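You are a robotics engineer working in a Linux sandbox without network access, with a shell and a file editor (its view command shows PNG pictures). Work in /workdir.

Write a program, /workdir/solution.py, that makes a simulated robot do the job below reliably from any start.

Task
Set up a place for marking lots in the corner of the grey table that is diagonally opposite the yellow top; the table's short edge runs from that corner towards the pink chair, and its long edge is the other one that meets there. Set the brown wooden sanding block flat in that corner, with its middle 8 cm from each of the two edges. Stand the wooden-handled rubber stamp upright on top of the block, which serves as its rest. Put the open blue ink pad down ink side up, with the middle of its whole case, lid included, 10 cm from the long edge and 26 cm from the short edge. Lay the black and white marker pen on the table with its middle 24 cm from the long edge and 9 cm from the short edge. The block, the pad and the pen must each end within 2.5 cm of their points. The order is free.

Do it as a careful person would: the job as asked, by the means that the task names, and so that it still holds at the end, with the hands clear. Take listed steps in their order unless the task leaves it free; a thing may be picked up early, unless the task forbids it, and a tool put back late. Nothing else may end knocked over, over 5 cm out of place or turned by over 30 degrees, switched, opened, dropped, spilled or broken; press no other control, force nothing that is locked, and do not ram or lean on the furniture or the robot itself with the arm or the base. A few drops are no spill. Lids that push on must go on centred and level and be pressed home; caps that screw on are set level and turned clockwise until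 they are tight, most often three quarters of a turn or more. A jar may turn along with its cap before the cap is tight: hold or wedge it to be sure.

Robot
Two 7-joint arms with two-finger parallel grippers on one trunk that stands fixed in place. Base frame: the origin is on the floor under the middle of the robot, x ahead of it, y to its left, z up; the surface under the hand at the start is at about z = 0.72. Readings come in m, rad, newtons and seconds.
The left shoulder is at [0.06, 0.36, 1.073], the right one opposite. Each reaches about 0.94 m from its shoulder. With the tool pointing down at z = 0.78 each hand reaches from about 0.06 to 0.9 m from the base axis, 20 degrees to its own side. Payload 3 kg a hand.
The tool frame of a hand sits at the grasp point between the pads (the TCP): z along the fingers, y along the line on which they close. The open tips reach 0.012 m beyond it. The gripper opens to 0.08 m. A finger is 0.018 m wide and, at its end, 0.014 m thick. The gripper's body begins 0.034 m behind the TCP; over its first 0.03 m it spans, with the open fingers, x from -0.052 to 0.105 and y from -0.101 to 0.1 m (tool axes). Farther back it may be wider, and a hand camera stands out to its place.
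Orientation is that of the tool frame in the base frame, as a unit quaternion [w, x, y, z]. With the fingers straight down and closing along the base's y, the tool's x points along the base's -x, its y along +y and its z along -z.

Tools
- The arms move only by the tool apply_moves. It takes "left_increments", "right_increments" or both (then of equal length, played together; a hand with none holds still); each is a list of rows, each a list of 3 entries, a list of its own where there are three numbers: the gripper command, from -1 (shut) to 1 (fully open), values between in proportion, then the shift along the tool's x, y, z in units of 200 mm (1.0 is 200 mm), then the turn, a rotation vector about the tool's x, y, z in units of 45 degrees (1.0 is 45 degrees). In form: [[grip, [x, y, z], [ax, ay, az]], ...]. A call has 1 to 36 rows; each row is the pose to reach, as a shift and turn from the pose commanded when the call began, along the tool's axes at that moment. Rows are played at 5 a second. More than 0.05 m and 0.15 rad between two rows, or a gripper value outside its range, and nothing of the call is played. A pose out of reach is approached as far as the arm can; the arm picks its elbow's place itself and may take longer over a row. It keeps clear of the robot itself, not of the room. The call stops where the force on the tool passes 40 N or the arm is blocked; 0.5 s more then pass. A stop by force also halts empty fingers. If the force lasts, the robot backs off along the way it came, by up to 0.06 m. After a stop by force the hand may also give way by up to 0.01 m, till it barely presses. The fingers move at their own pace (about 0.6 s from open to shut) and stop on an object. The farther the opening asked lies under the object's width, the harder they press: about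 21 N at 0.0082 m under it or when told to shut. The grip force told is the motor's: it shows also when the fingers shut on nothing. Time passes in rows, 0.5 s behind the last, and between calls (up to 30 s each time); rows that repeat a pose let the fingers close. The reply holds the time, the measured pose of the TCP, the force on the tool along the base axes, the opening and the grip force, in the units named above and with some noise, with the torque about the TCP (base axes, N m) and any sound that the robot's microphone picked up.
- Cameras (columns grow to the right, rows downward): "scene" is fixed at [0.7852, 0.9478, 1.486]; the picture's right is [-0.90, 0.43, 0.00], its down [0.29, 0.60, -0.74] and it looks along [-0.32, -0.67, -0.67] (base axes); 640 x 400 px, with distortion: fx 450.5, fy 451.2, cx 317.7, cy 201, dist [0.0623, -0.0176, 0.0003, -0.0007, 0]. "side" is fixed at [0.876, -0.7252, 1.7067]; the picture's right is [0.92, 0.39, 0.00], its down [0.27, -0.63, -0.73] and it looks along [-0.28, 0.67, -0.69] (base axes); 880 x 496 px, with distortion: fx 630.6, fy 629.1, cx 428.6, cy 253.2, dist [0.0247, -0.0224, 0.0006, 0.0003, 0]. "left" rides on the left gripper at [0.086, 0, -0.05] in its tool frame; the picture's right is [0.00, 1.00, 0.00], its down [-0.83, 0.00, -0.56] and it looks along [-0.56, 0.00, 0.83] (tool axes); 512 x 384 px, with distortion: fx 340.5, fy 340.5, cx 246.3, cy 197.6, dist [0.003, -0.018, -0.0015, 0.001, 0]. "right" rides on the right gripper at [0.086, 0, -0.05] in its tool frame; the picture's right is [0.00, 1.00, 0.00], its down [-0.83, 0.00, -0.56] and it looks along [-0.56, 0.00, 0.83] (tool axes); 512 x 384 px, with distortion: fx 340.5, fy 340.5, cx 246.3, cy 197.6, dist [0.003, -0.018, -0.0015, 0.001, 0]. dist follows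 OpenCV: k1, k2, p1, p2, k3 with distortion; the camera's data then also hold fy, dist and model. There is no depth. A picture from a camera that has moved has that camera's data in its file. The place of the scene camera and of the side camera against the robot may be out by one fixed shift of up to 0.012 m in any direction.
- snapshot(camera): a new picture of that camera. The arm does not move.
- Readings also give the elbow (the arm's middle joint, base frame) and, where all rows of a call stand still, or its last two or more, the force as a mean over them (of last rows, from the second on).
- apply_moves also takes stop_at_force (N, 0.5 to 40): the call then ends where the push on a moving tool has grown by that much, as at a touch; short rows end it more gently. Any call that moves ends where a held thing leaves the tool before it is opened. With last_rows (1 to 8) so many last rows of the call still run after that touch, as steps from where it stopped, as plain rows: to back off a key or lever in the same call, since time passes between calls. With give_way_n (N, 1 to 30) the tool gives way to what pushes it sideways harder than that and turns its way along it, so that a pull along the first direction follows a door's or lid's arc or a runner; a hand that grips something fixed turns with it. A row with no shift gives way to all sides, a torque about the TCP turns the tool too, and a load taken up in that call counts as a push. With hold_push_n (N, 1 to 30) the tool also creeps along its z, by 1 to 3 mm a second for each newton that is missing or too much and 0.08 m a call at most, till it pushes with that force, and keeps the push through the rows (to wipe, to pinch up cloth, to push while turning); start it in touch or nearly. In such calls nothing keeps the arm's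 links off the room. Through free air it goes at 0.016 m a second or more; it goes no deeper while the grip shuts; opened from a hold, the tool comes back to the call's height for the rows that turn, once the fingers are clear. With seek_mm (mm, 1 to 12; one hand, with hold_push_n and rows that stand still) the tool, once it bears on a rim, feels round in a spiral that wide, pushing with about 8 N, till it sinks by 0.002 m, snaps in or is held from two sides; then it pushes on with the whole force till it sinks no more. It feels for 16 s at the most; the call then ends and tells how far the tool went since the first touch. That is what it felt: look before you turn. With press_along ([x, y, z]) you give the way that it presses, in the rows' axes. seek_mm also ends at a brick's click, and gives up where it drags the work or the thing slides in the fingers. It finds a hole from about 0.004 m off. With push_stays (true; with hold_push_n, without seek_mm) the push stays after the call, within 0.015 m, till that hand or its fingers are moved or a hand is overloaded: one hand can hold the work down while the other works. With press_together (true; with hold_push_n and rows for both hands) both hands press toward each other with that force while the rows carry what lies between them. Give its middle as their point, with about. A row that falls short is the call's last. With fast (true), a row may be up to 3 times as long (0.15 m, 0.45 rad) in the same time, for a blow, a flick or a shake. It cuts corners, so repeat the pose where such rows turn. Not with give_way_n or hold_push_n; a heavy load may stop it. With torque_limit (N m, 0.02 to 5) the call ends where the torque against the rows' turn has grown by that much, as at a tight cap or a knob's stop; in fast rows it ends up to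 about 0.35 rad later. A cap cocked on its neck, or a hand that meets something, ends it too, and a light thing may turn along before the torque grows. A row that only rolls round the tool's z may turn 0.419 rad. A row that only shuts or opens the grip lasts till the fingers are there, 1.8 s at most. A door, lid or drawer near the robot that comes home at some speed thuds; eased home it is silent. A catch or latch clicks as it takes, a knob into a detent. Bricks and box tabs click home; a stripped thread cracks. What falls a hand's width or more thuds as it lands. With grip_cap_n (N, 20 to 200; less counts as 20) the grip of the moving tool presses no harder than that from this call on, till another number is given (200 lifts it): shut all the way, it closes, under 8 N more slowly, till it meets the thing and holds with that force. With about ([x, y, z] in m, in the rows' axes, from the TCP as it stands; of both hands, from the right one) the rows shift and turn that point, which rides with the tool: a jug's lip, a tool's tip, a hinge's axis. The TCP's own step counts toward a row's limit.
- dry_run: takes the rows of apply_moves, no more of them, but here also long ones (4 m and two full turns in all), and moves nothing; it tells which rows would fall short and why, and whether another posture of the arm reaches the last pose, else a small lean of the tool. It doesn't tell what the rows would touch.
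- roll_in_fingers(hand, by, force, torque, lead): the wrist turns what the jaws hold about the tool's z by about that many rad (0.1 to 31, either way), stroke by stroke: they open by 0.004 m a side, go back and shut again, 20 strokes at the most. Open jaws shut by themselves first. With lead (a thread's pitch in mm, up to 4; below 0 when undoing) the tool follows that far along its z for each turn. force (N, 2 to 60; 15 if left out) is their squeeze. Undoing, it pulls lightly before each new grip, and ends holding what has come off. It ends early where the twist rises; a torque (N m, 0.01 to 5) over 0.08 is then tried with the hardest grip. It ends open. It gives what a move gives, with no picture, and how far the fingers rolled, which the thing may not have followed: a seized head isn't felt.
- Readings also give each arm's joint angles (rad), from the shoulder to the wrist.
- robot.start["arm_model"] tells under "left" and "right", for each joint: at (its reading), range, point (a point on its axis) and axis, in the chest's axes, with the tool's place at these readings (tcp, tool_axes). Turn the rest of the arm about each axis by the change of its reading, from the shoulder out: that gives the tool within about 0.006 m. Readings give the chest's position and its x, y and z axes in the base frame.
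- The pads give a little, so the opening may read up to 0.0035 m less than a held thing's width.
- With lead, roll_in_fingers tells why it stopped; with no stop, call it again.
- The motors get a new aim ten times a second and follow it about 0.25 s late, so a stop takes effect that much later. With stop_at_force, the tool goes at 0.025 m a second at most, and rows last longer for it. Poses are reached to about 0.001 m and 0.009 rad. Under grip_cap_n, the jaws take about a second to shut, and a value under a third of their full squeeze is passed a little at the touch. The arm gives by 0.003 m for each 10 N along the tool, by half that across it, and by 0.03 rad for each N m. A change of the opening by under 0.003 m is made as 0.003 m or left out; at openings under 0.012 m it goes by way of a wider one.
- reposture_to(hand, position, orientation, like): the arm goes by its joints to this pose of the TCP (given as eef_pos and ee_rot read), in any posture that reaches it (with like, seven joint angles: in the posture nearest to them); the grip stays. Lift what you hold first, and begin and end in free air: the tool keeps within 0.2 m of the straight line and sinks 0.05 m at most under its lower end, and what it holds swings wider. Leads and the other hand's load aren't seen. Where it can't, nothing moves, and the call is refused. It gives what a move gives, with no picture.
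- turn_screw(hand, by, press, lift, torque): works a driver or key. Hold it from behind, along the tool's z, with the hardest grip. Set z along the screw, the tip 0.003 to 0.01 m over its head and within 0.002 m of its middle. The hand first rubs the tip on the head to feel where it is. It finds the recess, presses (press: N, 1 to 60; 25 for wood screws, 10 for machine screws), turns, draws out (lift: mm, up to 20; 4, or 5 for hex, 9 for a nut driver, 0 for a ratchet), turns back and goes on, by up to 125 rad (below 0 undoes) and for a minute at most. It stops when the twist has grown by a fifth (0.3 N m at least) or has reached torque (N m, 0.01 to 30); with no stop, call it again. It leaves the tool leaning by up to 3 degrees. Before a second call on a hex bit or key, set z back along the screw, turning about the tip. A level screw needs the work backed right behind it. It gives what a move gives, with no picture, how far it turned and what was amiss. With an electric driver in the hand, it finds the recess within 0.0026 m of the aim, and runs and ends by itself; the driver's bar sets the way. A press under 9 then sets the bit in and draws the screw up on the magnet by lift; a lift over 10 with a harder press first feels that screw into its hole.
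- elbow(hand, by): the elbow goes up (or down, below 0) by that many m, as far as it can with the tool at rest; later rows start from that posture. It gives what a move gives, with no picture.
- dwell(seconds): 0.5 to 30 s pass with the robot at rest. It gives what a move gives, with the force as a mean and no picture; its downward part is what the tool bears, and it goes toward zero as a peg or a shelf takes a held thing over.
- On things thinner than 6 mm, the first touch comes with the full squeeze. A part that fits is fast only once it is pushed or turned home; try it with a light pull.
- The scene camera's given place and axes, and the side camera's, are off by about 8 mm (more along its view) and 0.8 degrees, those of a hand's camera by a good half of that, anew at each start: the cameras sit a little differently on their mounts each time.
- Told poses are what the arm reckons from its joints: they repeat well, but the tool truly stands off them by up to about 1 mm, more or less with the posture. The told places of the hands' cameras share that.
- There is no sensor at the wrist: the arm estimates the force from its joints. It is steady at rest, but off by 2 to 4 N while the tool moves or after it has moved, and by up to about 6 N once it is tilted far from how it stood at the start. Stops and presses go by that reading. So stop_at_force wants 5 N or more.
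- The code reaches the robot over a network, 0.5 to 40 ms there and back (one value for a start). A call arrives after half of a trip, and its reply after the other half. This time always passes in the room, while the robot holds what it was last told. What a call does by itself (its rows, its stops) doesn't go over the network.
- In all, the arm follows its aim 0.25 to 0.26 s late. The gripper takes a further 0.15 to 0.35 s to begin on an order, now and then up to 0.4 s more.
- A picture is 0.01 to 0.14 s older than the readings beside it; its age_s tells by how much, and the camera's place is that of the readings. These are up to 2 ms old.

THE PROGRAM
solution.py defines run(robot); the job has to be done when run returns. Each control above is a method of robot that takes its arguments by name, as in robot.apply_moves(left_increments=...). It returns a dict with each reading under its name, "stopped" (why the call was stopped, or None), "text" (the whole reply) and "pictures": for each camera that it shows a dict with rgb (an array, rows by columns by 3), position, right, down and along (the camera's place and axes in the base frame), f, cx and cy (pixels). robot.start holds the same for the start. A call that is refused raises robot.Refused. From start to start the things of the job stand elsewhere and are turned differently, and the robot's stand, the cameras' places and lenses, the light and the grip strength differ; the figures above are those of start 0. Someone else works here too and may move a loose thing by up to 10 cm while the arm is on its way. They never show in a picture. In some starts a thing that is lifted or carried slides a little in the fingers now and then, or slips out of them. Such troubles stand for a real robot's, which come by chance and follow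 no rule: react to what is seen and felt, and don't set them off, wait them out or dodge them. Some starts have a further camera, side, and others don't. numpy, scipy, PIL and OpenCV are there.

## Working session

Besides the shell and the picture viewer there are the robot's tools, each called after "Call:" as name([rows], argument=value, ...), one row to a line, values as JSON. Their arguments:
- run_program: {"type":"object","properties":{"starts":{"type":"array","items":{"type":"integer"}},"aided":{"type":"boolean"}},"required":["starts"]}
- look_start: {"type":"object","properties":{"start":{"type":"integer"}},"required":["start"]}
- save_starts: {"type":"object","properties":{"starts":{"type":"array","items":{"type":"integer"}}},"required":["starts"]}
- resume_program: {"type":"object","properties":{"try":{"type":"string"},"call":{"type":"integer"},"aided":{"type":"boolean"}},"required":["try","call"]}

Start 0 reads:
clock: 0.0
left_eef_pos: [0.3341, 0.6779, 0.9718]
left_ee_rot: [0.0, 0.0, 1.0, 0.0]
left_wrist_force: [0.0, 0.0, 0.0]
left_torque: [0.0, 0.0, 0.0]
left_grip_width: 0.08
left_gripper_force: 0.0
left_joint angles: [-0.883, -0.234, 0.024, 2.613, 0.009, 0.763, -0.866]
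left_elbow: [0.0661, 0.364, 1.4]
right_eef_pos: [0.5568, -0.11, 1.0438]
right_ee_rot: [0.0, -0.001, 1.0, 0.0]
right_wrist_force: [0.0, 0.0, 0.0]
right_torque: [0.0, 0.0, 0.0]
right_grip_width: 0.08
right_gripper_force: 0.0
right_joint angles: [0.387, 0.051, 0.08, 2.079, -0.003, 1.011, 0.468]
right_elbow: [0.1489, -0.317, 1.384]
chest position: [0.0001, 0.0002, 1.073]
chest axes: [[1.0, 0.0, 0.0], [0.0, 1.0, 0.0], [0.0, 0.0, 1.0]]
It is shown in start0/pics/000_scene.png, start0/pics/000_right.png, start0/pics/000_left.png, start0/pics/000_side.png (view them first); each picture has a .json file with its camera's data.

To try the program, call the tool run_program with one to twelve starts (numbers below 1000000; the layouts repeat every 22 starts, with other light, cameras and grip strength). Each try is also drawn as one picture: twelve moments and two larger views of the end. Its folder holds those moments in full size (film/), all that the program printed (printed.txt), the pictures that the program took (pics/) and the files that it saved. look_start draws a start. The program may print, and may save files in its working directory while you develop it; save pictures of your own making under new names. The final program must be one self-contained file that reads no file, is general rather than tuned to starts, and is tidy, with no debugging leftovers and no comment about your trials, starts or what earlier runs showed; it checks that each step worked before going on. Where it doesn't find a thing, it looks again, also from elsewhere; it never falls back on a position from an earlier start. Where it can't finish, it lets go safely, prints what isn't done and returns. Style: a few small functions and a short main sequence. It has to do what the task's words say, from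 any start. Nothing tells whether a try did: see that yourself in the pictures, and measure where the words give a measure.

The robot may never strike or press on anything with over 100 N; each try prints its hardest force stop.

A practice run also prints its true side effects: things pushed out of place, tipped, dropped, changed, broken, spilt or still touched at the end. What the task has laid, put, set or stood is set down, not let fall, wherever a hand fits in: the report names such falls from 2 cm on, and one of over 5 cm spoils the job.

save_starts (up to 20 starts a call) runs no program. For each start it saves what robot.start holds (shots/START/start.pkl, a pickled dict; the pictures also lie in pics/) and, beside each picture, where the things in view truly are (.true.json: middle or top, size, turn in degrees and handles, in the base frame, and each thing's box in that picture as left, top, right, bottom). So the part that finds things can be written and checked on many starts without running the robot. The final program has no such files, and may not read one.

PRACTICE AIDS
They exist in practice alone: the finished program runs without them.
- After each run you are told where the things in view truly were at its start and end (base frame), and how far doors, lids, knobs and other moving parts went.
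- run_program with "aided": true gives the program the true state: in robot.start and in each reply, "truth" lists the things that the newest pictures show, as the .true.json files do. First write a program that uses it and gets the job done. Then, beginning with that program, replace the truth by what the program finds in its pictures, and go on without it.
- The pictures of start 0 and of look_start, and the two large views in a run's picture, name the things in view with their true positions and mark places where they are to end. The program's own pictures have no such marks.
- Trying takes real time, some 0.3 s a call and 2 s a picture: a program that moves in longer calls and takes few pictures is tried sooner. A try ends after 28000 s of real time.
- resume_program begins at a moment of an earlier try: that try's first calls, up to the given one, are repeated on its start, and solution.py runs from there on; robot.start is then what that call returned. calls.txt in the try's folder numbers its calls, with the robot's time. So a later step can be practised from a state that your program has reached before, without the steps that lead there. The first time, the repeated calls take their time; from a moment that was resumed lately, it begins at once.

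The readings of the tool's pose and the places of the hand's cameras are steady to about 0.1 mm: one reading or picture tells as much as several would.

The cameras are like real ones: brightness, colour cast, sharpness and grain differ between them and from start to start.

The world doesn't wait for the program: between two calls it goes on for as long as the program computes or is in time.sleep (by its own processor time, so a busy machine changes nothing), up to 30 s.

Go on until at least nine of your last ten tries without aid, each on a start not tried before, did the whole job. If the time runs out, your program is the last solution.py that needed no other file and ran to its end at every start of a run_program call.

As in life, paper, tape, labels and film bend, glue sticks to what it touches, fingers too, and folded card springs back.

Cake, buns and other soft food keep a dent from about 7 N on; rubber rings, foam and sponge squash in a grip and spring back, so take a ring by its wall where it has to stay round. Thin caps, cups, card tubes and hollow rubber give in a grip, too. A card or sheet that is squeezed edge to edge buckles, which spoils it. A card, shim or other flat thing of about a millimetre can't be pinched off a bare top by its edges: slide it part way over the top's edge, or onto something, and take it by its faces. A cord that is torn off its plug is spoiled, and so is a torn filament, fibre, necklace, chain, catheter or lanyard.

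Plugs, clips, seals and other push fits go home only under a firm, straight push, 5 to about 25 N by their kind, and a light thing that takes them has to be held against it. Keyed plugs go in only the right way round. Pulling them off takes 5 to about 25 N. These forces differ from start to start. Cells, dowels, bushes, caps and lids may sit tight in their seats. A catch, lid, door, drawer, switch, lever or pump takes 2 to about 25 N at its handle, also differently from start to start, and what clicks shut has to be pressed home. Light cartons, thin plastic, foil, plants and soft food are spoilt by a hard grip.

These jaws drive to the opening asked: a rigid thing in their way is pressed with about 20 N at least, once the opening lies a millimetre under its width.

```bash
cd /workdir; ls -laR . | head -50; cat start0/pics/*.json; nproc; free -g; python3 -c "import cv2, numpy, scipy; print(cv2.__version__, numpy.__version__, scipy.__version__)"; pip list 2>/dev/null
```

```text
.:
total 16
drwxr-xr-x  4 agent agent 4096 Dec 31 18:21 .
drwxr-xr-x 22 root  root  4096 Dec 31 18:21 ..
drwxr-xr-x  2 agent agent 4096 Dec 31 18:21 pics
drwxr-xr-x  3 agent agent 4096 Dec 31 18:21 start0

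./pics:
total 8
drwxr-xr-x 2 agent agent 4096 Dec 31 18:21 .
drwxr-xr-x 4 agent agent 4096 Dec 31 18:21 ..

./start0:
total 12
drwxr-xr-x 3 agent agent 4096 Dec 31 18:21 .
drwxr-xr-x 4 agent agent 4096 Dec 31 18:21 ..
drwxr-xr-x 2 agent agent 4096 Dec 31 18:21 pics

./start0/pics:
total 1496
drwxr-xr-x 2 agent agent   4096 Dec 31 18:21 .
drwxr-xr-x 3 agent agent   4096 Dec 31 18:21 ..
-rw-r--r-- 1 agent agent    271 Jan  1  1970 000_left.json
-rw-r--r-- 1 agent agent 207934 Jan  1  1970 000_left.png
-rw-r--r-- 1 agent agent    270 Jan  1  1970 000_right.json
-rw-r--r-- 1 agent agent 291422 Jan  1  1970 000_right.png
-rw-r--r-- 1 agent agent    276 Jan  1  1970 000_scene.json
-rw-r--r-- 1 agent agent 393286 Jan  1  1970 000_scene.png
-rw-r--r-- 1 agent agent    274 Jan  1  1970 000_side.json
-rw-r--r-- 1 agent agent 605840 Jan  1  1970 000_side.png
{"position": [0.2483, 0.6783, 1.0226], "right": [0.0003, 1.0, -0.0009], "down": [0.8275, 0.0002, 0.5615], "along": [0.5615, -0.001, -0.8275], "f": 340.5, "cx": 246.3, "cy": 197.6, "fy": 340.5, "dist": [0.003, -0.018, -0.0015, 0.001, 0], "model": "radial", "age_s": 0.103}{"position": [0.4701, -0.1098, 1.0947], "right": [-0.0005, 1.0, -0.0001], "down": [0.8271, 0.0005, 0.562], "along": [0.562, 0.0001, -0.8271], "f": 340.5, "cx": 246.3, "cy": 197.6, "fy": 340.5, "dist": [0.003, -0.018, -0.0015, 0.001, 0], "model": "radial", "age_s": 0.11}{"position": [0.7852, 0.9478, 1.486], "right": [-0.9032, 0.4291, 0.0], "down": [0.2864, 0.6028, -0.7447], "along": [-0.3196, -0.6727, -0.6674], "f": 450.5, "cx": 317.7, "cy": 201.0, "fy": 451.2, "dist": [0.0623, -0.0176, 0.0003, -0.0007, 0], "model": "radial", "age_s": 0.095}{"position": [0.876, -0.7252, 1.7067], "right": [0.9202, 0.3915, 0.0], "down": [0.2695, -0.6334, -0.7254], "along": [-0.284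, 0.6675, -0.6884], "f": 630.6, "cx": 428.6, "cy": 253.2, "fy": 629.1, "dist": [0.0247, -0.0224, 0.0006, 0.0003, 0], "model": "radial", "age_s": 0.108}2
               total        used        free      shared  buff/cache   available
Mem:               3           0           3           0           0           3
Swap:              0           0           0
4.12.0 2.3.5 1.16.1
```

View /workdir/start0/pics/000_scene.png

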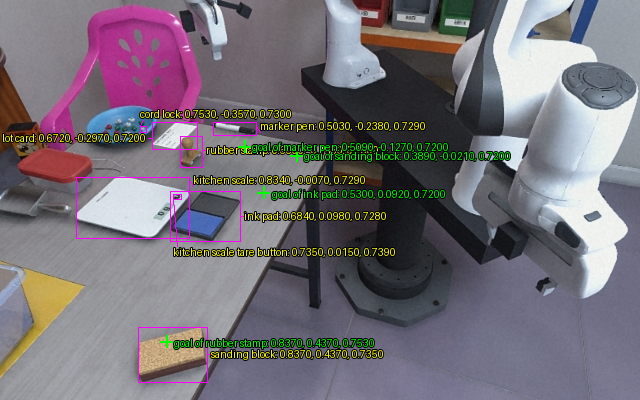

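View /workdir/start0/pics/000_right.png

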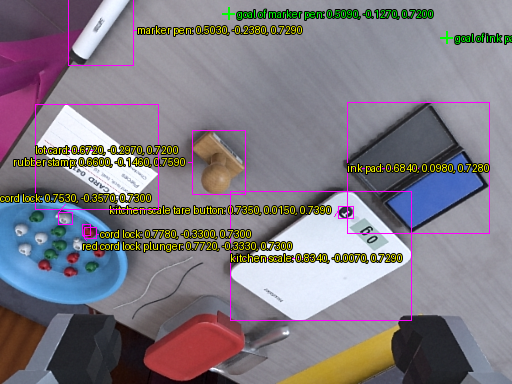

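View /workdir/start0/pics/000_left.png

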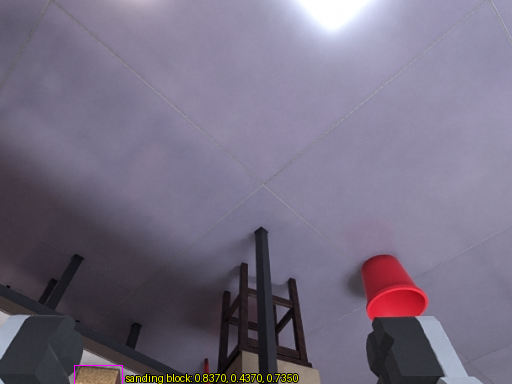

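View /workdir/start0/pics/000_side.png

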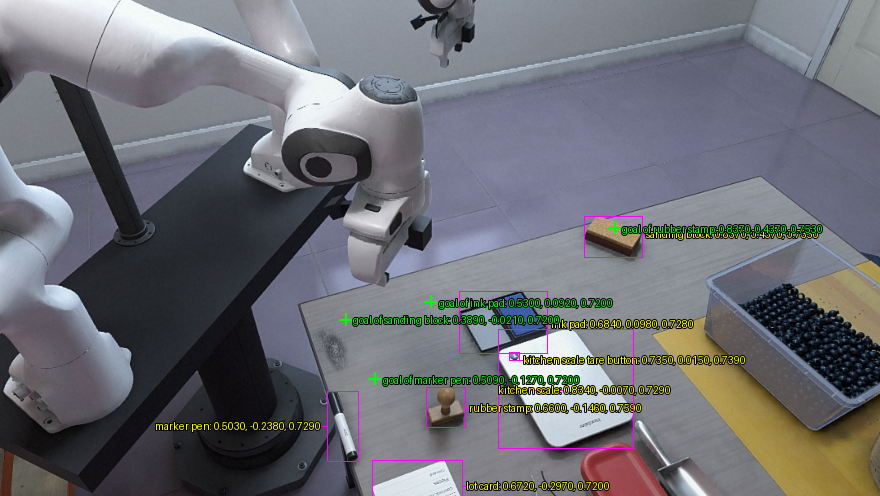

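Call:
save_starts(starts=[0,1,2,3,4,5,6,7,8,9,10,11,12,13,14,15,16,17,18,19])

```text
shots/0: start.pkl, pics/000_scene.true.json, pics/000_right.true.json, pics/000_left.true.json, pics/000_side.true.json
shots/1: start.pkl, pics/000_scene.true.json, pics/000_right.true.json, pics/000_left.true.json, pics/000_side.true.json
shots/2: start.pkl, pics/000_scene.true.json, pics/000_right.true.json, pics/000_left.true.json, pics/000_side.true.json
shots/3: start.pkl, pics/000_scene.true.json, pics/000_right.true.json, pics/000_left.true.json, pics/000_side.true.json
shots/4: start.pkl, pics/000_scene.true.json, pics/000_right.true.json, pics/000_left.true.json, pics/000_side.true.json
shots/5: start.pkl, pics/000_scene.true.json, pics/000_right.true.json, pics/000_left.true.json, pics/000_side.true.json
shots/6: start.pkl, pics/000_scene.true.json, pics/000_right.true.json, pics/000_left.true.json, pics/000_side.true.json
shots/7: start.pkl, pics/000_scene.true.json, pics/000_right.true.json, pics/000_left.true.json, pics/000_side.true.json
shots/8: start.pkl, pics/000_scene.true.json, pics/000_right.true.json, pics/000_left.true.json, pics/000_side.true.json
shots/9: start.pkl, pics/000_scene.true.json, pics/000_right.true.json, pics/000_left.true.json, pics/000_side.true.json
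shots/10: start.pkl, pics/000_scene.true.json, pics/000_right.true.json, pics/000_left.true.json, pics/000_side.true.json
shots/11: start.pkl, pics/000_scene.true.json, pics/000_right.true.json, pics/000_left.true.json, pics/000_side.true.json
shots/12: start.pkl, pics/000_scene.true.json, pics/000_right.true.json, pics/000_left.true.json, pics/000_side.true.json
shots/13: start.pkl, pics/000_scene.true.json, pics/000_right.true.json, pics/000_left.true.json, pics/000_side.true.json
shots/14: start.pkl, pics/000_scene.true.json, pics/000_right.true.json, pics/000_left.true.json, pics/000_side.true.json
shots/15: start.pkl, pics/000_scene.true.json, pics/000_right.true.json, pics/000_left.true.json, pics/000_side.true.json
shots/16: start.pkl, pics/000_scene.true.json, pics/000_right.true.json, pics/000_left.true.json, pics/000_side.true.json
shots/17: start.pkl, pics/000_scene.true.json, pics/000_right.true.json, pics/000_left.true.json, pics/000_side.true.json
shots/18: start.pkl, pics/000_scene.true.json, pics/000_right.true.json, pics/000_left.true.json, pics/000_side.true.json
shots/19: start.pkl, pics/000_scene.true.json, pics/000_right.true.json, pics/000_left.true.json, pics/000_side.true.json
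```

```bash
cd /workdir; ls -R shots | head -40
```

```text
shots:
0
1
10
11
12
13
14
15
16
17
18
19
2
3
4
5
6
7
8
9

shots/0:
pics
start.pkl

shots/0/pics:
000_left.json
000_left.png
000_left.true.json
000_right.json
000_right.png
000_right.true.json
000_scene.json
000_scene.png
000_scene.true.json
000_side.json
000_side.png
000_side.true.json
```

Call:
save_starts(starts=[20,21,22,23,24,25,26,27,28,29,30,31,32,33,34,35,36,37,38,39])

```text
shots/20: start.pkl, pics/000_scene.true.json, pics/000_right.true.json, pics/000_left.true.json, pics/000_side.true.json
shots/21: start.pkl, pics/000_scene.true.json, pics/000_right.true.json, pics/000_left.true.json, pics/000_side.true.json
shots/22: start.pkl, pics/000_scene.true.json, pics/000_right.true.json, pics/000_left.true.json, pics/000_side.true.json
shots/23: start.pkl, pics/000_scene.true.json, pics/000_right.true.json, pics/000_left.true.json, pics/000_side.true.json
shots/24: start.pkl, pics/000_scene.true.json, pics/000_right.true.json, pics/000_left.true.json, pics/000_side.true.json
shots/25: start.pkl, pics/000_scene.true.json, pics/000_right.true.json, pics/000_left.true.json, pics/000_side.true.json
shots/26: start.pkl, pics/000_scene.true.json, pics/000_right.true.json, pics/000_left.true.json, pics/000_side.true.json
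shots/27: start.pkl, pics/000_scene.true.json, pics/000_right.true.json, pics/000_left.true.json, pics/000_side.true.json
shots/28: start.pkl, pics/000_scene.true.json, pics/000_right.true.json, pics/000_left.true.json, pics/000_side.true.json
shots/29: start.pkl, pics/000_scene.true.json, pics/000_right.true.json, pics/000_left.true.json, pics/000_side.true.json
shots/30: start.pkl, pics/000_scene.true.json, pics/000_right.true.json, pics/000_left.true.json, pics/000_side.true.json
shots/31: start.pkl, pics/000_scene.true.json, pics/000_right.true.json, pics/000_left.true.json, pics/000_side.true.json
shots/32: start.pkl, pics/000_scene.true.json, pics/000_right.true.json, pics/000_left.true.json, pics/000_side.true.json
shots/33: start.pkl, pics/000_scene.true.json, pics/000_right.true.json, pics/000_left.true.json, pics/000_side.true.json
shots/34: start.pkl, pics/000_scene.true.json, pics/000_right.true.json, pics/000_left.true.json, pics/000_side.true.json
shots/35: start.pkl, pics/000_scene.true.json, pics/000_right.true.json, pics/000_left.true.json, pics/000_side.true.json
shots/36: start.pkl, pics/000_scene.true.json, pics/000_right.true.json, pics/000_left.true.json, pics/000_side.true.json
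shots/37: start.pkl, pics/000_scene.true.json, pics/000_right.true.json, pics/000_left.true.json, pics/000_side.true.json
shots/38: start.pkl, pics/000_scene.true.json, pics/000_right.true.json, pics/000_left.true.json, pics/000_side.true.json
shots/39: start.pkl, pics/000_scene.true.json, pics/000_right.true.json, pics/000_left.true.json, pics/000_side.true.json
```

```bash
cd /workdir; cat shots/0/pics/000_scene.true.json; echo; cat shots/0/pics/000_right.true.json; python3 -c "
import pickle
s=pickle.load(open('shots/0/start.pkl','rb'))
for k,v in s.items():
    if k=='pictures':
        for c,p in v.items(): print(c,{a:(b if a!='rgb' else b.shape) for a,b in p.items()})
    else: print(k,repr(v))
"
```

```text
{"time_s": 0.0, "things": [{"name": "sanding block", "centre": [0.837, 0.437, 0.735], "size": [0.11, 0.062, 0.03], "yaw": 170.0, "tilt": 0, "foot_top_z": [0.72, 0.75], "box": [138, 327, 207, 382]}, {"name": "work table", "top": [0.967, 0.15, 0.72], "size": [0.735, 1.22], "yaw": 135.0}, {"name": "ink pad", "centre": [0.684, 0.098, 0.728], "size": [0.11, 0.144, 0.016], "yaw": 135.0, "tilt": 0, "foot_top_z": [0.72, 0.736], "box": [170, 191, 240, 241]}, {"name": "marker pen", "centre": [0.503, -0.238, 0.729], "size": [0.135, 0.02, 0.018], "yaw": 135.0, "tilt": 0, "foot_top_z": [0.72, 0.738], "box": [213, 122, 256, 135]}, {"name": "rubber stamp", "centre": [0.66, -0.146, 0.759], "size": [0.062, 0.032, 0.078], "yaw": -138.0, "tilt": 0, "foot_top_z": [0.72, 0.798], "handles": [[0.66, -0.146, 0.781]], "box": [180, 136, 202, 167]}, {"name": "kitchen scale tare button", "centre": [0.735, 0.015, 0.739], "handles": [[0.735, 0.015, 0.741]], "moves": "slides", "axis": [0.0, 0.0, -1.0], "now": -0.0, "shut_open": [0.0, 0.002], "box": [173, 194, 181, 199]}, {"name": "lot card",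 "centre": [0.672, -0.297, 0.72], "size": [0.127, 0.076, 0.0], "yaw": -135.0, "tilt": 0, "foot_top_z": [0.72, 0.72], "box": [152, 122, 197, 149]}, {"name": "kitchen scale", "centre": [0.834, -0.007, 0.729], "size": [0.17, 0.22, 0.018], "yaw": -135.0, "tilt": 0, "foot_top_z": [0.72, 0.738], "box": [76, 177, 189, 238]}, {"name": "red cord lock plunger", "centre": [0.772, -0.333, 0.73], "moves": "slides", "axis": [0.92, 0.39, 0.0], "now": -0.0, "shut_open": [0.0, 0.003]}, {"name": "cord lock", "centre": [0.778, -0.33, 0.73], "size": [0.016, 0.016, 0.013], "yaw": -157.0, "tilt": 0, "foot_top_z": [0.724, 0.737]}, {"name": "cord lock", "centre": [0.753, -0.357, 0.73], "size": [0.016, 0.016, 0.013], "yaw": -119.0, "tilt": 0, "foot_top_z": [0.724, 0.737], "box": [140, 126, 146, 132]}]}
{"time_s": 0.0, "things": [{"name": "sanding block", "centre": [0.837, 0.437, 0.735], "size": [0.11, 0.062, 0.03], "yaw": 170.0, "tilt": 0, "foot_top_z": [0.72, 0.75]}, {"name": "work table", "top": [0.967, 0.15, 0.72], "size": [0.735, 1.22], "yaw": 135.0}, {"name": "ink pad", "centre": [0.684, 0.098, 0.728], "size": [0.11, 0.144, 0.016], "yaw": 135.0, "tilt": 0, "foot_top_z": [0.72, 0.736], "box": [347, 102, 489, 233]}, {"name": "marker pen", "centre": [0.503, -0.238, 0.729], "size": [0.135, 0.02, 0.018], "yaw": 135.0, "tilt": 0, "foot_top_z": [0.72, 0.738], "box": [68, -4, 133, 65]}, {"name": "rubber stamp", "centre": [0.66, -0.146, 0.759], "size": [0.062, 0.032, 0.078], "yaw": -138.0, "tilt": 0, "foot_top_z": [0.72, 0.798], "handles": [[0.66, -0.146, 0.781]], "box": [192, 130, 245, 194]}, {"name": "kitchen scale tare button", "centre": [0.735, 0.015, 0.739], "handles": [[0.735, 0.015, 0.741]], "moves": "slides", "axis": [0.0, 0.0, -1.0], "now": -0.0, "shut_open": [0.0, 0.002], "box": [338, 206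, 353, 218]}, {"name": "lot card", "centre": [0.672, -0.297, 0.72], "size": [0.127, 0.076, 0.0], "yaw": -135.0, "tilt": 0, "foot_top_z": [0.72, 0.72], "box": [35, 104, 158, 209]}, {"name": "kitchen scale", "centre": [0.834, -0.007, 0.729], "size": [0.17, 0.22, 0.018], "yaw": -135.0, "tilt": 0, "foot_top_z": [0.72, 0.738], "box": [230, 191, 411, 320]}, {"name": "red cord lock plunger", "centre": [0.772, -0.333, 0.73], "moves": "slides", "axis": [0.92, 0.39, 0.0], "now": -0.0, "shut_open": [0.0, 0.003], "box": [82, 224, 90, 235]}, {"name": "cord lock", "centre": [0.778, -0.33, 0.73], "size": [0.016, 0.016, 0.013], "yaw": -157.0, "tilt": 0, "foot_top_z": [0.724, 0.737], "box": [84, 227, 96, 238]}, {"name": "cord lock", "centre": [0.753, -0.357, 0.73], "size": [0.016, 0.016, 0.013], "yaw": -119.0, "tilt": 0, "foot_top_z": [0.724, 0.737], "box": [58, 212, 72, 224]}]}stopped None
text 'clock: 0.0\nleft_eef_pos: [0.3341, 0.6779, 0.9718]\nleft_ee_rot: [0.0, 0.0, 1.0, 0.0]\nleft_wrist_force: [0.0, 0.0, 0.0]\nleft_torque: [0.0, 0.0, 0.0]\nleft_grip_width: 0.08\nleft_gripper_force: 0.0\nleft_joint angles: [-0.883, -0.234, 0.024, 2.613, 0.009, 0.763, -0.866]\nleft_elbow: [0.0661, 0.364, 1.4]\nright_eef_pos: [0.5568, -0.11, 1.0438]\nright_ee_rot: [0.0, -0.001, 1.0, 0.0]\nright_wrist_force: [0.0, 0.0, 0.0]\nright_torque: [0.0, 0.0, 0.0]\nright_grip_width: 0.08\nright_gripper_force: 0.0\nright_joint angles: [0.387, 0.051, 0.08, 2.079, -0.003, 1.011, 0.468]\nright_elbow: [0.1489, -0.317, 1.384]\nchest position: [0.0001, 0.0002, 1.073]\nchest axes: [[1.0, 0.0, 0.0], [0.0, 1.0, 0.0], [0.0, 0.0, 1.0]]'
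clock 0.0
left_eef_pos [0.3341, 0.6779, 0.9718]
left_ee_rot [0.0, 0.0, 1.0, 0.0]
left_wrist_force [0.0, 0.0, 0.0]
left_torque [0.0, 0.0, 0.0]
left_grip_width 0.08
left_gripper_force 0.0
left_joint angles [-0.883, -0.234, 0.024, 2.613, 0.009, 0.763, -0.866]
left_elbow [0.0661, 0.364, 1.4]
right_eef_pos [0.5568, -0.11, 1.0438]
right_ee_rot [0.0, -0.001, 1.0, 0.0]
right_wrist_force [0.0, 0.0, 0.0]
right_torque [0.0, 0.0, 0.0]
right_grip_width 0.08
right_gripper_force 0.0
right_joint angles [0.387, 0.051, 0.08, 2.079, -0.003, 1.011, 0.468]
right_elbow [0.1489, -0.317, 1.384]
chest position [0.0001, 0.0002, 1.073]
chest axes [[1.0, 0.0, 0.0], [0.0, 1.0, 0.0], [0.0, 0.0, 1.0]]
scene {'position': array([0.7852, 0.9478, 1.486 ]), 'right': array([-0.9032,  0.4291,  0.    ]), 'down': array([ 0.2864,  0.6028, -0.7447]), 'along': array([-0.3196, -0.6727, -0.6674]), 'f': 450.5, 'cx': 317.7, 'cy': 201.0, 'fy': 451.2, 'dist': array([ 0.0623, -0.0176,  0.0003, -0.0007,  0.    ]), 'model': 'radial', 'age_s': 0.095, 'rgb': (400, 640, 3)}
right {'position': array([ 0.4701, -0.1098,  1.0947]), 'right': array([-5.e-04,  1.e+00, -1.e-04]), 'down': array([8.271e-01, 5.000e-04, 5.620e-01]), 'along': array([ 5.620e-01,  1.000e-04, -8.271e-01]), 'f': 340.5, 'cx': 246.3, 'cy': 197.6, 'fy': 340.5, 'dist': array([ 0.003 , -0.018 , -0.0015,  0.001 ,  0.    ]), 'model': 'radial', 'age_s': 0.11, 'rgb': (384, 512, 3)}
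left {'position': array([0.2483, 0.6783, 1.0226]), 'right': array([ 3.e-04,  1.e+00, -9.e-04]), 'down': array([8.275e-01, 2.000e-04, 5.615e-01]), 'along': array([ 0.5615, -0.001 , -0.8275]), 'f': 340.5, 'cx': 246.3, 'cy': 197.6, 'fy': 340.5, 'dist': array([ 0.003 , -0.018 , -0.0015,  0.001 ,  0.    ]), 'model': 'radial', 'age_s': 0.103, 'rgb': (384, 512, 3)}
side {'position': array([ 0.876 , -0.7252,  1.7067]), 'right': array([0.9202, 0.3915, 0.    ]), 'down': array([ 0.2695, -0.6334, -0.7254]), 'along': array([-0.284 ,  0.6675, -0.6884]), 'f': 630.6, 'cx': 428.6, 'cy': 253.2, 'fy': 629.1, 'dist': array([ 0.0247, -0.0224,  0.0006,  0.0003,  0.    ]), 'model': 'radial', 'age_s': 0.108, 'rgb': (496, 880, 3)}
arm_model {'left': {'at': [-0.88366, -0.23405, 0.02496, 2.61328, 0.0082, 0.76236, -0.86551], 'range': [[-2.86234, 2.86234], [-1.72788, 1.72788], [-2.86234, 2.86234], [0.10472, 3.03687], [-2.86234, 2.86234], [-0.57596, 3.12414], [-3.64774, 2.07694]], 'point': [[0.06, 0.36, 0.0], [0.06, 0.36, 0.0], [0.0135, 0.3033, 0.3074], [0.066, 0.3641, 0.3265], [0.2771, 0.611, 0.1057], [0.2771, 0.611, 0.1057], [0.3341, 0.678, -0.0013]], 'axis': [[0.0, 0.0, -1.0], [-0.7731, 0.6343, 0.0], [0.1471, 0.1793, -0.9727], [-0.7575, 0.6528, 0.0058], [-0.4476, -0.5258, 0.7233], [-0.7614, 0.6483, 0.0001], [0.0002, 0.0, 1.0]], 'slides': [False, False, False, False, False, False, False], 'tcp': [0.3341, 0.678, -0.1013], 'tool_axes': [[-1.0, 0.0001, 0.0002], [0.0001, 1.0, 0.0], [-0.0002, 0.0, -1.0]]}, 'right': {'at': [0.38694, 0.05149, 0.08011, 2.07816, -0.00436, 1.01124, 0.46845], 'range': [[-2.86234, 2.86234], [-1.72788, 1.72788], [-2.86234, 2.86234], [0.10472, 3.03687], [-2.86234, 2.86234], [-0.57596, 3.12414], [-3.64774, 2.07694]], 'point': [[0.06, -0.36, 0.0], [0.06, -0.36, 0.0], [0.0751, -0.3539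, 0.3156], [0.1486, -0.3168, 0.3114], [0.4782, -0.15, 0.1778], [0.4782, -0.15, 0.1778], [0.5567, -0.1101, 0.0709]], 'axis': [[0.0, 0.0, 1.0], [-0.3774, 0.926, 0.0], [0.0476, 0.0194, 0.9987], [-0.4502, 0.8929, 0.0041], [0.7562, 0.3837, -0.53], [-0.4523, 0.8919, 0.0004], [0.0006, 0.0008, -1.0]], 'slides': [False, False, False, False, False, False, False], 'tcp': [0.5568, -0.11, -0.0291], 'tool_axes': [[-1.0, -0.0009, -0.0006], [-0.0009, 1.0, 0.0008], [0.0006, 0.0008, -1.0]]}}
```

```bash
cd /workdir; cat > /tmp/sum.py <<'E'
import pickle, json, glob, numpy as np
for s in range(40):
    st=pickle.load(open(f'shots/{s}/start.pkl','rb'))
    th={}
    for f in sorted(glob.glob(f'shots/{s}/pics/*.true.json')):
        for t in json.load(open(f))['things']: th[t['name']]=t
    def g(n):
        t=th.get(n)
        if not t: return n+':None'
        c=t.get('centre',t.get('top'))
        return f"{n[:5]} {c[0]:.3f},{c[1]:.3f},{c[2]:.3f} y{t['yaw']:.0f}"
    print(s,g('work table'),th['work table']['size'],'|',g('sanding block'),'|',g('rubber stamp'),'|',g('ink pad'),'|',g('marker pen'),'|',g('kitchen scale'))
    print('    L',st['left_eef_pos'],'R',st['right_eef_pos'], st['pictures']['scene']['position'], [th[n]['size'] for n in ['sanding block','rubber stamp','ink pad','marker pen'] if n in th])
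E
python3 /tmp/sum.py
cat > /tmp/mont.py <<'E'
import pickle,cv2,numpy as np,sys
def mont(ims,cols,scale=1):
    h,w=ims[0].shape[:2]
    while len(ims)%cols: ims.append(np.zeros_like(ims[0]))
    m=np.vstack([np.hstack(ims[i:i+cols]) for i in range(0,len(ims),cols)])
    return cv2.resize(m,None,fx=scale,fy=scale,interpolation=cv2.INTER_AREA)
for cam in ['scene','side','right']:
  for k,rng in enumerate([range(0,12),range(12,24)]):
    ims=[]
    for s in rng:
        st=pickle.load(open(f'shots/{s}/start.pkl','rb'))
        im=st['pictures'][cam]['rgb'][:,:,::-1].copy()
        im=cv2.resize(im,(640,400) if cam!='right' else (512,384))
        cv2.putText(im,str(s),(5,25),0,0.9,(0,255,255),2)
        ims.append(im)
    cv2.imwrite(f'/tmp/m_{cam}{k}.png',mont(ims,3))
E
python3 /tmp/mont.py
```

```text
0 work  0.967,0.150,0.720 y135 [0.735, 1.22] | sandi 0.837,0.437,0.735 y170 | rubbe 0.660,-0.146,0.759 y-138 | ink p 0.684,0.098,0.728 y135 | marke 0.503,-0.238,0.729 y135 | kitch 0.834,-0.007,0.729 y-135
    L [0.3341, 0.6779, 0.9718] R [0.5568, -0.11, 1.0438] [0.7852 0.9478 1.486 ] [[0.11, 0.062, 0.03], [0.062, 0.032, 0.078], [0.11, 0.144, 0.016], [0.135, 0.02, 0.018]]
1 work  0.967,0.150,0.720 y135 [0.735, 1.22] | sandi 0.830,0.315,0.735 y170 | rubbe 0.732,-0.134,0.759 y125 | ink p 0.651,0.123,0.728 y135 | marke 0.527,-0.243,0.729 y135 | kitchen scale:None
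    L [0.6033, 0.3387, 0.9935] R [0.4811, -0.1978, 0.9618] [1.2278 0.5469 1.3401] [[0.11, 0.062, 0.03], [0.062, 0.032, 0.078], [0.11, 0.144, 0.016], [0.135, 0.02, 0.018]]
2 work  0.932,0.115,0.720 y135 [0.735, 1.22] | sandi 0.853,0.378,0.735 y170 | rubbe 0.580,-0.034,0.759 y-48 | ink p 0.651,0.175,0.728 y135 | marke 0.718,-0.182,0.729 y135 | kitchen scale:None
    L [0.3332, 0.6789, 0.9843] R [0.5789, -0.2145, 0.9878] [1.0825 0.6833 1.4671] [[0.11, 0.062, 0.03], [0.062, 0.032, 0.078], [0.11, 0.144, 0.016], [0.135, 0.02, 0.018]]
3 work  0.932,0.115,0.720 y135 [0.735, 1.22] | sandi 0.798,0.349,0.735 y170 | rubbe 0.639,-0.185,0.759 y-54 | ink p 0.593,0.039,0.728 y135 | marke 0.719,-0.187,0.729 y135 | kitchen scale:None
    L [0.6116, 0.3061, 0.968] R [0.5284, -0.2139, 0.9775] [1.258  0.0169 1.5806] [[0.11, 0.062, 0.03], [0.062, 0.032, 0.078], [0.11, 0.144, 0.016], [0.135, 0.02, 0.018]]
4 work  0.932,0.115,0.720 y135 [0.735, 1.22] | sandi 0.735,0.264,0.735 y170 | rubbe 0.533,-0.269,0.759 y-92 | ink p 0.573,0.146,0.728 y135 | marke 0.682,-0.170,0.729 y135 | kitchen scale:None
    L [0.621, 0.3133, 0.9775] R [0.6129, -0.2112, 0.9602] [0.1524 0.6792 1.3114] [[0.11, 0.062, 0.03], [0.062, 0.032, 0.078], [0.11, 0.144, 0.016], [0.135, 0.02, 0.018]]
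5 work  0.967,0.080,0.720 y135 [0.735, 1.22] | sandi 0.950,0.361,0.735 y170 | rubbe 0.598,-0.340,0.759 y-108 | ink p 0.550,0.112,0.728 y135 | marke 0.664,-0.193,0.729 y135 | kitch 0.834,-0.078,0.729 y-135
    L [0.6212, 0.2858, 1.0091] R [0.5563, -0.1677, 1.0359] [1.3748 0.5165 1.3765] [[0.11, 0.062, 0.03], [0.062, 0.032, 0.078], [0.11, 0.144, 0.016], [0.135, 0.02, 0.018]]
6 work  0.896,0.080,0.720 y135 [0.735, 1.22] | sandi 0.749,0.271,0.735 y170 | rubbe 0.488,-0.318,0.759 y124 | ink p 0.653,0.090,0.728 y135 | marke 0.672,-0.247,0.729 y135 | kitchen scale:None
    L [0.5803, 0.2122, 1.016] R [0.6154, -0.2992, 0.9592] [1.3105 0.1503 1.4215] [[0.11, 0.062, 0.03], [0.062, 0.032, 0.078], [0.11, 0.144, 0.016], [0.135, 0.02, 0.018]]
7 work  0.932,0.115,0.720 y135 [0.735, 1.22] | sandi 0.794,0.313,0.735 y170 | rubbe 0.720,-0.177,0.759 y-146 | ink p 0.875,0.141,0.728 y135 | marke 0.492,-0.273,0.729 y135 | kitchen scale:None
    L [0.5053, 0.2327, 1.0004] R [0.6185, -0.2088, 1.0114] [1.5339 0.0586 1.7302] [[0.11, 0.062, 0.03], [0.062, 0.032, 0.078], [0.11, 0.144, 0.016], [0.135, 0.02, 0.018]]
8 work  1.002,0.115,0.720 y135 [0.735, 1.22] | sandi 0.909,0.329,0.735 y170 | rubbe 0.662,-0.017,0.759 y-93 | ink p 0.744,0.279,0.728 y135 | marke 0.702,-0.193,0.729 y135 | kitchen scale:None
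    L [0.5614, 0.241, 1.0346] R [0.5264, -0.1653, 1.0041] [1.3318 0.4145 1.4347] [[0.11, 0.062, 0.03], [0.062, 0.032, 0.078], [0.11, 0.144, 0.016], [0.135, 0.02, 0.018]]
9 work  1.002,0.115,0.720 y135 [0.735, 1.22] | sandi 0.829,0.273,0.735 y170 | rubbe 0.759,-0.132,0.759 y-101 | ink p 0.683,0.110,0.728 y135 | marke 0.728,-0.204,0.729 y135 | kitchen scale:None
    L [0.6381, 0.2278, 1.038] R [0.5778, -0.2835, 1.0151] [1.3951 0.1106 1.3778] [[0.11, 0.062, 0.03], [0.062, 0.032, 0.078], [0.11, 0.144, 0.016], [0.135, 0.02, 0.018]]
10 work  0.932,0.115,0.720 y135 [0.735, 1.22] | sandi 0.927,0.361,0.735 y170 | rubbe 0.610,-0.216,0.759 y-42 | ink p 0.601,0.166,0.728 y135 | marke 0.612,-0.070,0.729 y135 | kitchen scale:None
    L [0.3396, 0.6726, 0.9625] R [0.6444, -0.2063, 0.9881] [1.2127 0.5513 1.4746] [[0.11, 0.062, 0.03], [0.062, 0.032, 0.078], [0.11, 0.144, 0.016], [0.135, 0.02, 0.018]]
11 work  0.967,0.150,0.720 y135 [0.735, 1.22] | sandi 0.885,0.225,0.735 y170 | rubbe 0.616,-0.035,0.759 y-107 | ink p 0.608,0.157,0.728 y135 | marke 0.707,-0.218,0.729 y135 | kitchen scale:None
    L [0.5052, 0.2918, 0.9978] R [0.5093, -0.1794, 1.0172] [1.0063 0.5576 1.5368] [[0.11, 0.062, 0.03], [0.062, 0.032, 0.078], [0.11, 0.144, 0.016], [0.135, 0.02, 0.018]]
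12 work  0.932,0.115,0.720 y135 [0.735, 1.22] | sandi 0.916,0.363,0.735 y170 | rubbe 0.652,-0.136,0.759 y-59 | ink p 0.562,0.173,0.728 y135 | marke 0.607,-0.184,0.729 y135 | kitch 0.799,-0.042,0.729 y-135
    L [0.3412, 0.6719, 0.9464] R [0.5369, -0.1454, 0.9922] [0.7491 0.9955 1.4165] [[0.11, 0.062, 0.03], [0.062, 0.032, 0.078], [0.11, 0.144, 0.016], [0.135, 0.02, 0.018]]
13 work  0.896,0.080,0.720 y135 [0.735, 1.22] | sandi 0.902,0.291,0.735 y170 | rubbe 0.590,-0.214,0.759 y-72 | ink p 0.566,0.065,0.728 y135 | marke 0.658,-0.161,0.729 y135 | kitch 0.764,-0.078,0.729 y-135
    L [0.589, 0.2872, 1.0007] R [0.5604, -0.2196, 1.0083] [1.2532 0.2383 1.5546] [[0.11, 0.062, 0.03], [0.062, 0.032, 0.078], [0.11, 0.144, 0.016], [0.135, 0.02, 0.018]]
14 work  0.967,0.080,0.720 y135 [0.735, 1.22] | sandi 0.905,0.366,0.735 y170 | rubbe 0.609,-0.059,0.759 y-127 | ink p 0.622,0.090,0.728 y135 | marke 0.680,-0.186,0.729 y135 | kitchen scale:None
    L [0.4319, 0.7528, 0.9372] R [0.5563, -0.2419, 0.9971] [1.3495 0.1948 1.4307] [[0.11, 0.062, 0.03], [0.062, 0.032, 0.078], [0.11, 0.144, 0.016], [0.135, 0.02, 0.018]]
15 work  1.002,0.115,0.720 y135 [0.735, 1.22] | sandi 0.831,0.349,0.735 y170 | rubbe 0.686,0.001,0.759 y-68 | ink p 0.790,0.188,0.728 y135 | marke 0.600,-0.127,0.729 y135 | kitchen scale:None
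    L [0.4321, 0.2988, 0.9645] R [0.6075, -0.2041, 0.9996] [0.9723 0.4897 1.5666] [[0.11, 0.062, 0.03], [0.062, 0.032, 0.078], [0.11, 0.144, 0.016], [0.135, 0.02, 0.018]]
16 work  0.932,0.115,0.720 y135 [0.735, 1.22] | sandi 0.923,0.397,0.735 y170 | rubbe 0.712,-0.224,0.759 y137 | ink p 0.575,0.189,0.728 y135 | marke 0.445,-0.031,0.729 y135 | kitch 0.799,-0.042,0.729 y-135
    L [0.5587, 0.3615, 0.9706] R [0.5223, -0.1214, 0.9454] [1.1711 0.5238 1.6018] [[0.11, 0.062, 0.03], [0.062, 0.032, 0.078], [0.11, 0.144, 0.016], [0.135, 0.02, 0.018]]
17 work  1.002,0.115,0.720 y135 [0.735, 1.22] | sandi 0.870,0.371,0.735 y170 | rubbe 0.626,-0.244,0.759 y-121 | ink p 0.678,0.153,0.728 y135 | marke 0.724,-0.171,0.729 y135 | kitch 0.870,-0.042,0.729 y-135
    L [0.5514, 0.3183, 1.0292] R [0.5587, -0.1606, 0.9977] [1.2612 0.1322 1.6055] [[0.11, 0.062, 0.03], [0.062, 0.032, 0.078], [0.11, 0.144, 0.016], [0.135, 0.02, 0.018]]
18 work  0.932,0.115,0.720 y135 [0.735, 1.22] | sandi 0.863,0.258,0.735 y170 | rubbe 0.597,-0.069,0.759 y-104 | ink p 0.594,0.228,0.728 y135 | marke 0.757,-0.164,0.729 y135 | kitchen scale:None
    L [0.3455, 0.667, 0.9756] R [0.5703, -0.2505, 0.9404] [1.2602 0.4974 1.3713] [[0.11, 0.062, 0.03], [0.062, 0.032, 0.078], [0.11, 0.144, 0.016], [0.135, 0.02, 0.018]]
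19 work  0.578,0.240,0.720 y-180 [0.735, 1.22] | sandi 0.367,0.425,0.735 y-145 | rubbe 0.619,-0.299,0.759 y86 | ink p 0.260,-0.031,0.728 y-180 | marke 0.535,-0.189,0.729 y-180 | kitchen scale:None
    L [0.6217, 0.1793, 1.034] R [0.6089, -0.3449, 0.9361] [1.1834 0.0092 1.8419] [[0.11, 0.062, 0.03], [0.062, 0.032, 0.078], [0.11, 0.144, 0.016], [0.135, 0.02, 0.018]]
20 work  0.932,0.115,0.720 y135 [0.735, 1.22] | sandi 0.926,0.344,0.735 y170 | rubbe 0.632,-0.216,0.759 y73 | ink p 0.824,0.182,0.728 y135 | marke 0.629,0.107,0.729 y135 | kitch 0.799,-0.042,0.729 y-135
    L [0.5903, 0.359, 1.0367] R [0.5548, -0.1921, 0.9457] [1.0524 0.6344 1.54  ] [[0.11, 0.062, 0.03], [0.062, 0.032, 0.078], [0.11, 0.144, 0.016], [0.135, 0.02, 0.018]]
21 work  0.967,0.150,0.720 y135 [0.735, 1.22] | sandi 0.851,0.332,0.735 y170 | rubbe 0.654,-0.026,0.759 y-26 | ink p 0.704,0.201,0.728 y135 | marke 0.476,-0.153,0.729 y135 | kitch 0.834,-0.007,0.729 y-135
    L [0.3279, 0.6824, 0.9415] R [0.6098, -0.1061, 0.9516] [0.801  0.9197 1.4617] [[0.11, 0.062, 0.03], [0.062, 0.032, 0.078], [0.11, 0.144, 0.016], [0.135, 0.02, 0.018]]
22 work  0.967,0.150,0.720 y135 [0.735, 1.22] | sandi 0.837,0.437,0.735 y170 | rubbe 0.660,-0.146,0.759 y-138 | ink p 0.684,0.098,0.728 y135 | marke 0.503,-0.238,0.729 y135 | kitch 0.834,-0.007,0.729 y-135
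    L [0.3342, 0.6788, 0.9756] R [0.6264, -0.1438, 1.0029] [1.0815 0.6142 1.5621] [[0.11, 0.062, 0.03], [0.062, 0.032, 0.078], [0.11, 0.144, 0.016], [0.135, 0.02, 0.018]]
23 work  0.967,0.150,0.720 y135 [0.735, 1.22] | sandi 0.830,0.315,0.735 y170 | rubbe 0.732,-0.134,0.759 y125 | ink p 0.651,0.123,0.728 y135 | marke 0.527,-0.243,0.729 y135 | kitchen scale:None
    L [0.5777, 0.3646, 0.9435] R [0.5763, -0.2657, 0.962] [1.0471 0.6822 1.8925] [[0.11, 0.062, 0.03], [0.062, 0.032, 0.078], [0.11, 0.144, 0.016], [0.135, 0.02, 0.018]]
24 work  0.932,0.115,0.720 y135 [0.735, 1.22] | sandi 0.853,0.378,0.735 y170 | rubbe 0.580,-0.034,0.759 y-48 | ink p 0.651,0.175,0.728 y135 | marke 0.718,-0.182,0.729 y135 | kitch 0.799,-0.042,0.729 y-135
    L [0.6114, 0.291, 0.9601] R [0.6213, -0.1971, 0.9709] [1.8286 0.4528 2.0528] [[0.11, 0.062, 0.03], [0.062, 0.032, 0.078], [0.11, 0.144, 0.016], [0.135, 0.02, 0.018]]
25 work  0.932,0.115,0.720 y135 [0.735, 1.22] | sandi 0.798,0.349,0.735 y170 | rubbe 0.639,-0.185,0.759 y-54 | ink p 0.593,0.039,0.728 y135 | marke 0.719,-0.187,0.729 y135 | kitch 0.799,-0.042,0.729 y-135
    L [0.5238, 0.255, 1.0319] R [0.6187, -0.1944, 0.9915] [1.3414 0.4155 1.3466] [[0.11, 0.062, 0.03], [0.062, 0.032, 0.078], [0.11, 0.144, 0.016], [0.135, 0.02, 0.018]]
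26 work  0.932,0.115,0.720 y135 [0.735, 1.22] | sandi 0.735,0.264,0.735 y170 | rubbe 0.533,-0.269,0.759 y-92 | ink p 0.573,0.146,0.728 y135 | marke 0.682,-0.170,0.729 y135 | kitchen scale:None
    L [0.5412, 0.2505, 1.0419] R [0.6035, -0.2825, 1.0274] [ 1.1353 -0.167   1.5519] [[0.11, 0.062, 0.03], [0.062, 0.032, 0.078], [0.11, 0.144, 0.016], [0.135, 0.02, 0.018]]
27 work  0.967,0.080,0.720 y135 [0.735, 1.22] | sandi 0.950,0.361,0.735 y170 | rubbe 0.598,-0.340,0.759 y-108 | ink p 0.550,0.112,0.728 y135 | marke 0.664,-0.193,0.729 y135 | kitchen scale:None
    L [0.4521, 0.7322, 1.004] R [0.5569, -0.2419, 0.9459] [1.2185 0.6613 1.4299] [[0.11, 0.062, 0.03], [0.062, 0.032, 0.078], [0.11, 0.144, 0.016], [0.135, 0.02, 0.018]]
28 work  0.896,0.080,0.720 y135 [0.735, 1.22] | sandi 0.749,0.271,0.735 y170 | rubbe 0.488,-0.318,0.759 y124 | ink p 0.653,0.090,0.728 y135 | marke 0.672,-0.247,0.729 y135 | kitchen scale:None
    L [0.5296, 0.1903, 0.9908] R [0.5953, -0.3054, 1.0308] [0.116  0.6064 1.4193] [[0.11, 0.062, 0.03], [0.062, 0.032, 0.078], [0.11, 0.144, 0.016], [0.135, 0.02, 0.018]]
29 work  0.932,0.115,0.720 y135 [0.735, 1.22] | sandi 0.794,0.313,0.735 y170 | rubbe 0.720,-0.177,0.759 y-146 | ink p 0.875,0.141,0.728 y135 | marke 0.492,-0.273,0.729 y135 | kitch 0.799,-0.042,0.729 y-135
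    L [0.5226, 0.2629, 1.01] R [0.5051, -0.147, 0.971] [1.0903 0.364  1.5828] [[0.11, 0.062, 0.03], [0.062, 0.032, 0.078], [0.11, 0.144, 0.016], [0.135, 0.02, 0.018]]
30 work  1.002,0.115,0.720 y135 [0.735, 1.22] | sandi 0.909,0.329,0.735 y170 | rubbe 0.662,-0.017,0.759 y-93 | ink p 0.744,0.279,0.728 y135 | marke 0.702,-0.193,0.729 y135 | kitch 0.870,-0.042,0.729 y-135
    L [0.5244, 0.334, 0.9649] R [0.5383, -0.1819, 0.9853] [1.1951 0.4856 1.5031] [[0.11, 0.062, 0.03], [0.062, 0.032, 0.078], [0.11, 0.144, 0.016], [0.135, 0.02, 0.018]]
31 work  1.002,0.115,0.720 y135 [0.735, 1.22] | sandi 0.829,0.273,0.735 y170 | rubbe 0.759,-0.132,0.759 y-101 | ink p 0.683,0.110,0.728 y135 | marke 0.728,-0.204,0.729 y135 | kitch 0.870,-0.042,0.729 y-135
    L [0.5568, 0.2264, 1.013] R [0.5342, -0.1725, 1.0013] [1.237  0.0664 1.5678] [[0.11, 0.062, 0.03], [0.062, 0.032, 0.078], [0.11, 0.144, 0.016], [0.135, 0.02, 0.018]]
32 work  0.932,0.115,0.720 y135 [0.735, 1.22] | sandi 0.927,0.361,0.735 y170 | rubbe 0.610,-0.216,0.759 y-42 | ink p 0.601,0.166,0.728 y135 | marke 0.612,-0.070,0.729 y135 | kitchen scale:None
    L [0.5784, 0.3638, 0.9727] R [0.6178, -0.2302, 1.0106] [1.1936 0.0267 1.6613] [[0.11, 0.062, 0.03], [0.062, 0.032, 0.078], [0.11, 0.144, 0.016], [0.135, 0.02, 0.018]]
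33 work  0.967,0.150,0.720 y135 [0.735, 1.22] | sandi 0.885,0.225,0.735 y170 | rubbe 0.616,-0.035,0.759 y-107 | ink p 0.608,0.157,0.728 y135 | marke 0.707,-0.218,0.729 y135 | kitchen scale:None
    L [0.5448, 0.2559, 1.0216] R [0.5892, -0.1637, 0.9695] [1.2575 0.3089 1.4944] [[0.11, 0.062, 0.03], [0.062, 0.032, 0.078], [0.11, 0.144, 0.016], [0.135, 0.02, 0.018]]
34 work  0.932,0.115,0.720 y135 [0.735, 1.22] | sandi 0.916,0.363,0.735 y170 | rubbe 0.652,-0.136,0.759 y-59 | ink p 0.562,0.173,0.728 y135 | marke 0.607,-0.184,0.729 y135 | kitchen scale:None
    L [0.5709, 0.2718, 1.0151] R [0.5346, -0.1903, 1.0273] [ 1.3887 -0.0131  1.4612] [[0.11, 0.062, 0.03], [0.062, 0.032, 0.078], [0.11, 0.144, 0.016], [0.135, 0.02, 0.018]]
35 work  0.896,0.080,0.720 y135 [0.735, 1.22] | sandi 0.902,0.291,0.735 y170 | rubbe 0.590,-0.214,0.759 y-72 | ink p 0.566,0.065,0.728 y135 | marke 0.658,-0.161,0.729 y135 | kitch 0.764,-0.078,0.729 y-135
    L [0.4549, 0.7307, 0.9643] R [0.5281, -0.1633, 1.0349] [1.2706 0.4894 1.4105] [[0.11, 0.062, 0.03], [0.062, 0.032, 0.078], [0.11, 0.144, 0.016], [0.135, 0.02, 0.018]]
36 work  0.967,0.080,0.720 y135 [0.735, 1.22] | sandi 0.905,0.366,0.735 y170 | rubbe 0.609,-0.059,0.759 y-127 | ink p 0.622,0.090,0.728 y135 | marke 0.680,-0.186,0.729 y135 | kitchen scale:None
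    L [0.3486, 0.6647, 1.0046] R [0.6476, -0.2598, 0.9481] [1.2175 0.5787 1.4047] [[0.11, 0.062, 0.03], [0.062, 0.032, 0.078], [0.11, 0.144, 0.016], [0.135, 0.02, 0.018]]
37 work  1.002,0.115,0.720 y135 [0.735, 1.22] | sandi 0.831,0.349,0.735 y170 | rubbe 0.686,0.001,0.759 y-68 | ink p 0.790,0.188,0.728 y135 | marke 0.600,-0.127,0.729 y135 | kitch 0.870,-0.042,0.729 y-135
    L [0.5437, 0.3255, 1.0168] R [0.5914, -0.1152, 0.9365] [1.2432 0.2714 1.4665] [[0.11, 0.062, 0.03], [0.062, 0.032, 0.078], [0.11, 0.144, 0.016], [0.135, 0.02, 0.018]]
38 work  0.932,0.115,0.720 y135 [0.735, 1.22] | sandi 0.923,0.397,0.735 y170 | rubbe 0.712,-0.224,0.759 y137 | ink p 0.575,0.189,0.728 y135 | marke 0.445,-0.031,0.729 y135 | kitch 0.799,-0.042,0.729 y-135
    L [0.3315, 0.6802, 0.9497] R [0.5174, -0.1525, 1.0068] [1.2505 0.4685 1.4745] [[0.11, 0.062, 0.03], [0.062, 0.032, 0.078], [0.11, 0.144, 0.016], [0.135, 0.02, 0.018]]
39 work  1.002,0.115,0.720 y135 [0.735, 1.22] | sandi 0.870,0.371,0.735 y170 | rubbe 0.626,-0.244,0.759 y-121 | ink p 0.678,0.153,0.728 y135 | marke 0.724,-0.171,0.729 y135 | kitchen scale:None
    L [0.5885, 0.2571, 0.9749] R [0.6288, -0.2218, 1.0225] [1.2143 0.4076 1.5612] [[0.11, 0.062, 0.03], [0.062, 0.032, 0.078], [0.11, 0.144, 0.016], [0.135, 0.02, 0.018]]
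```

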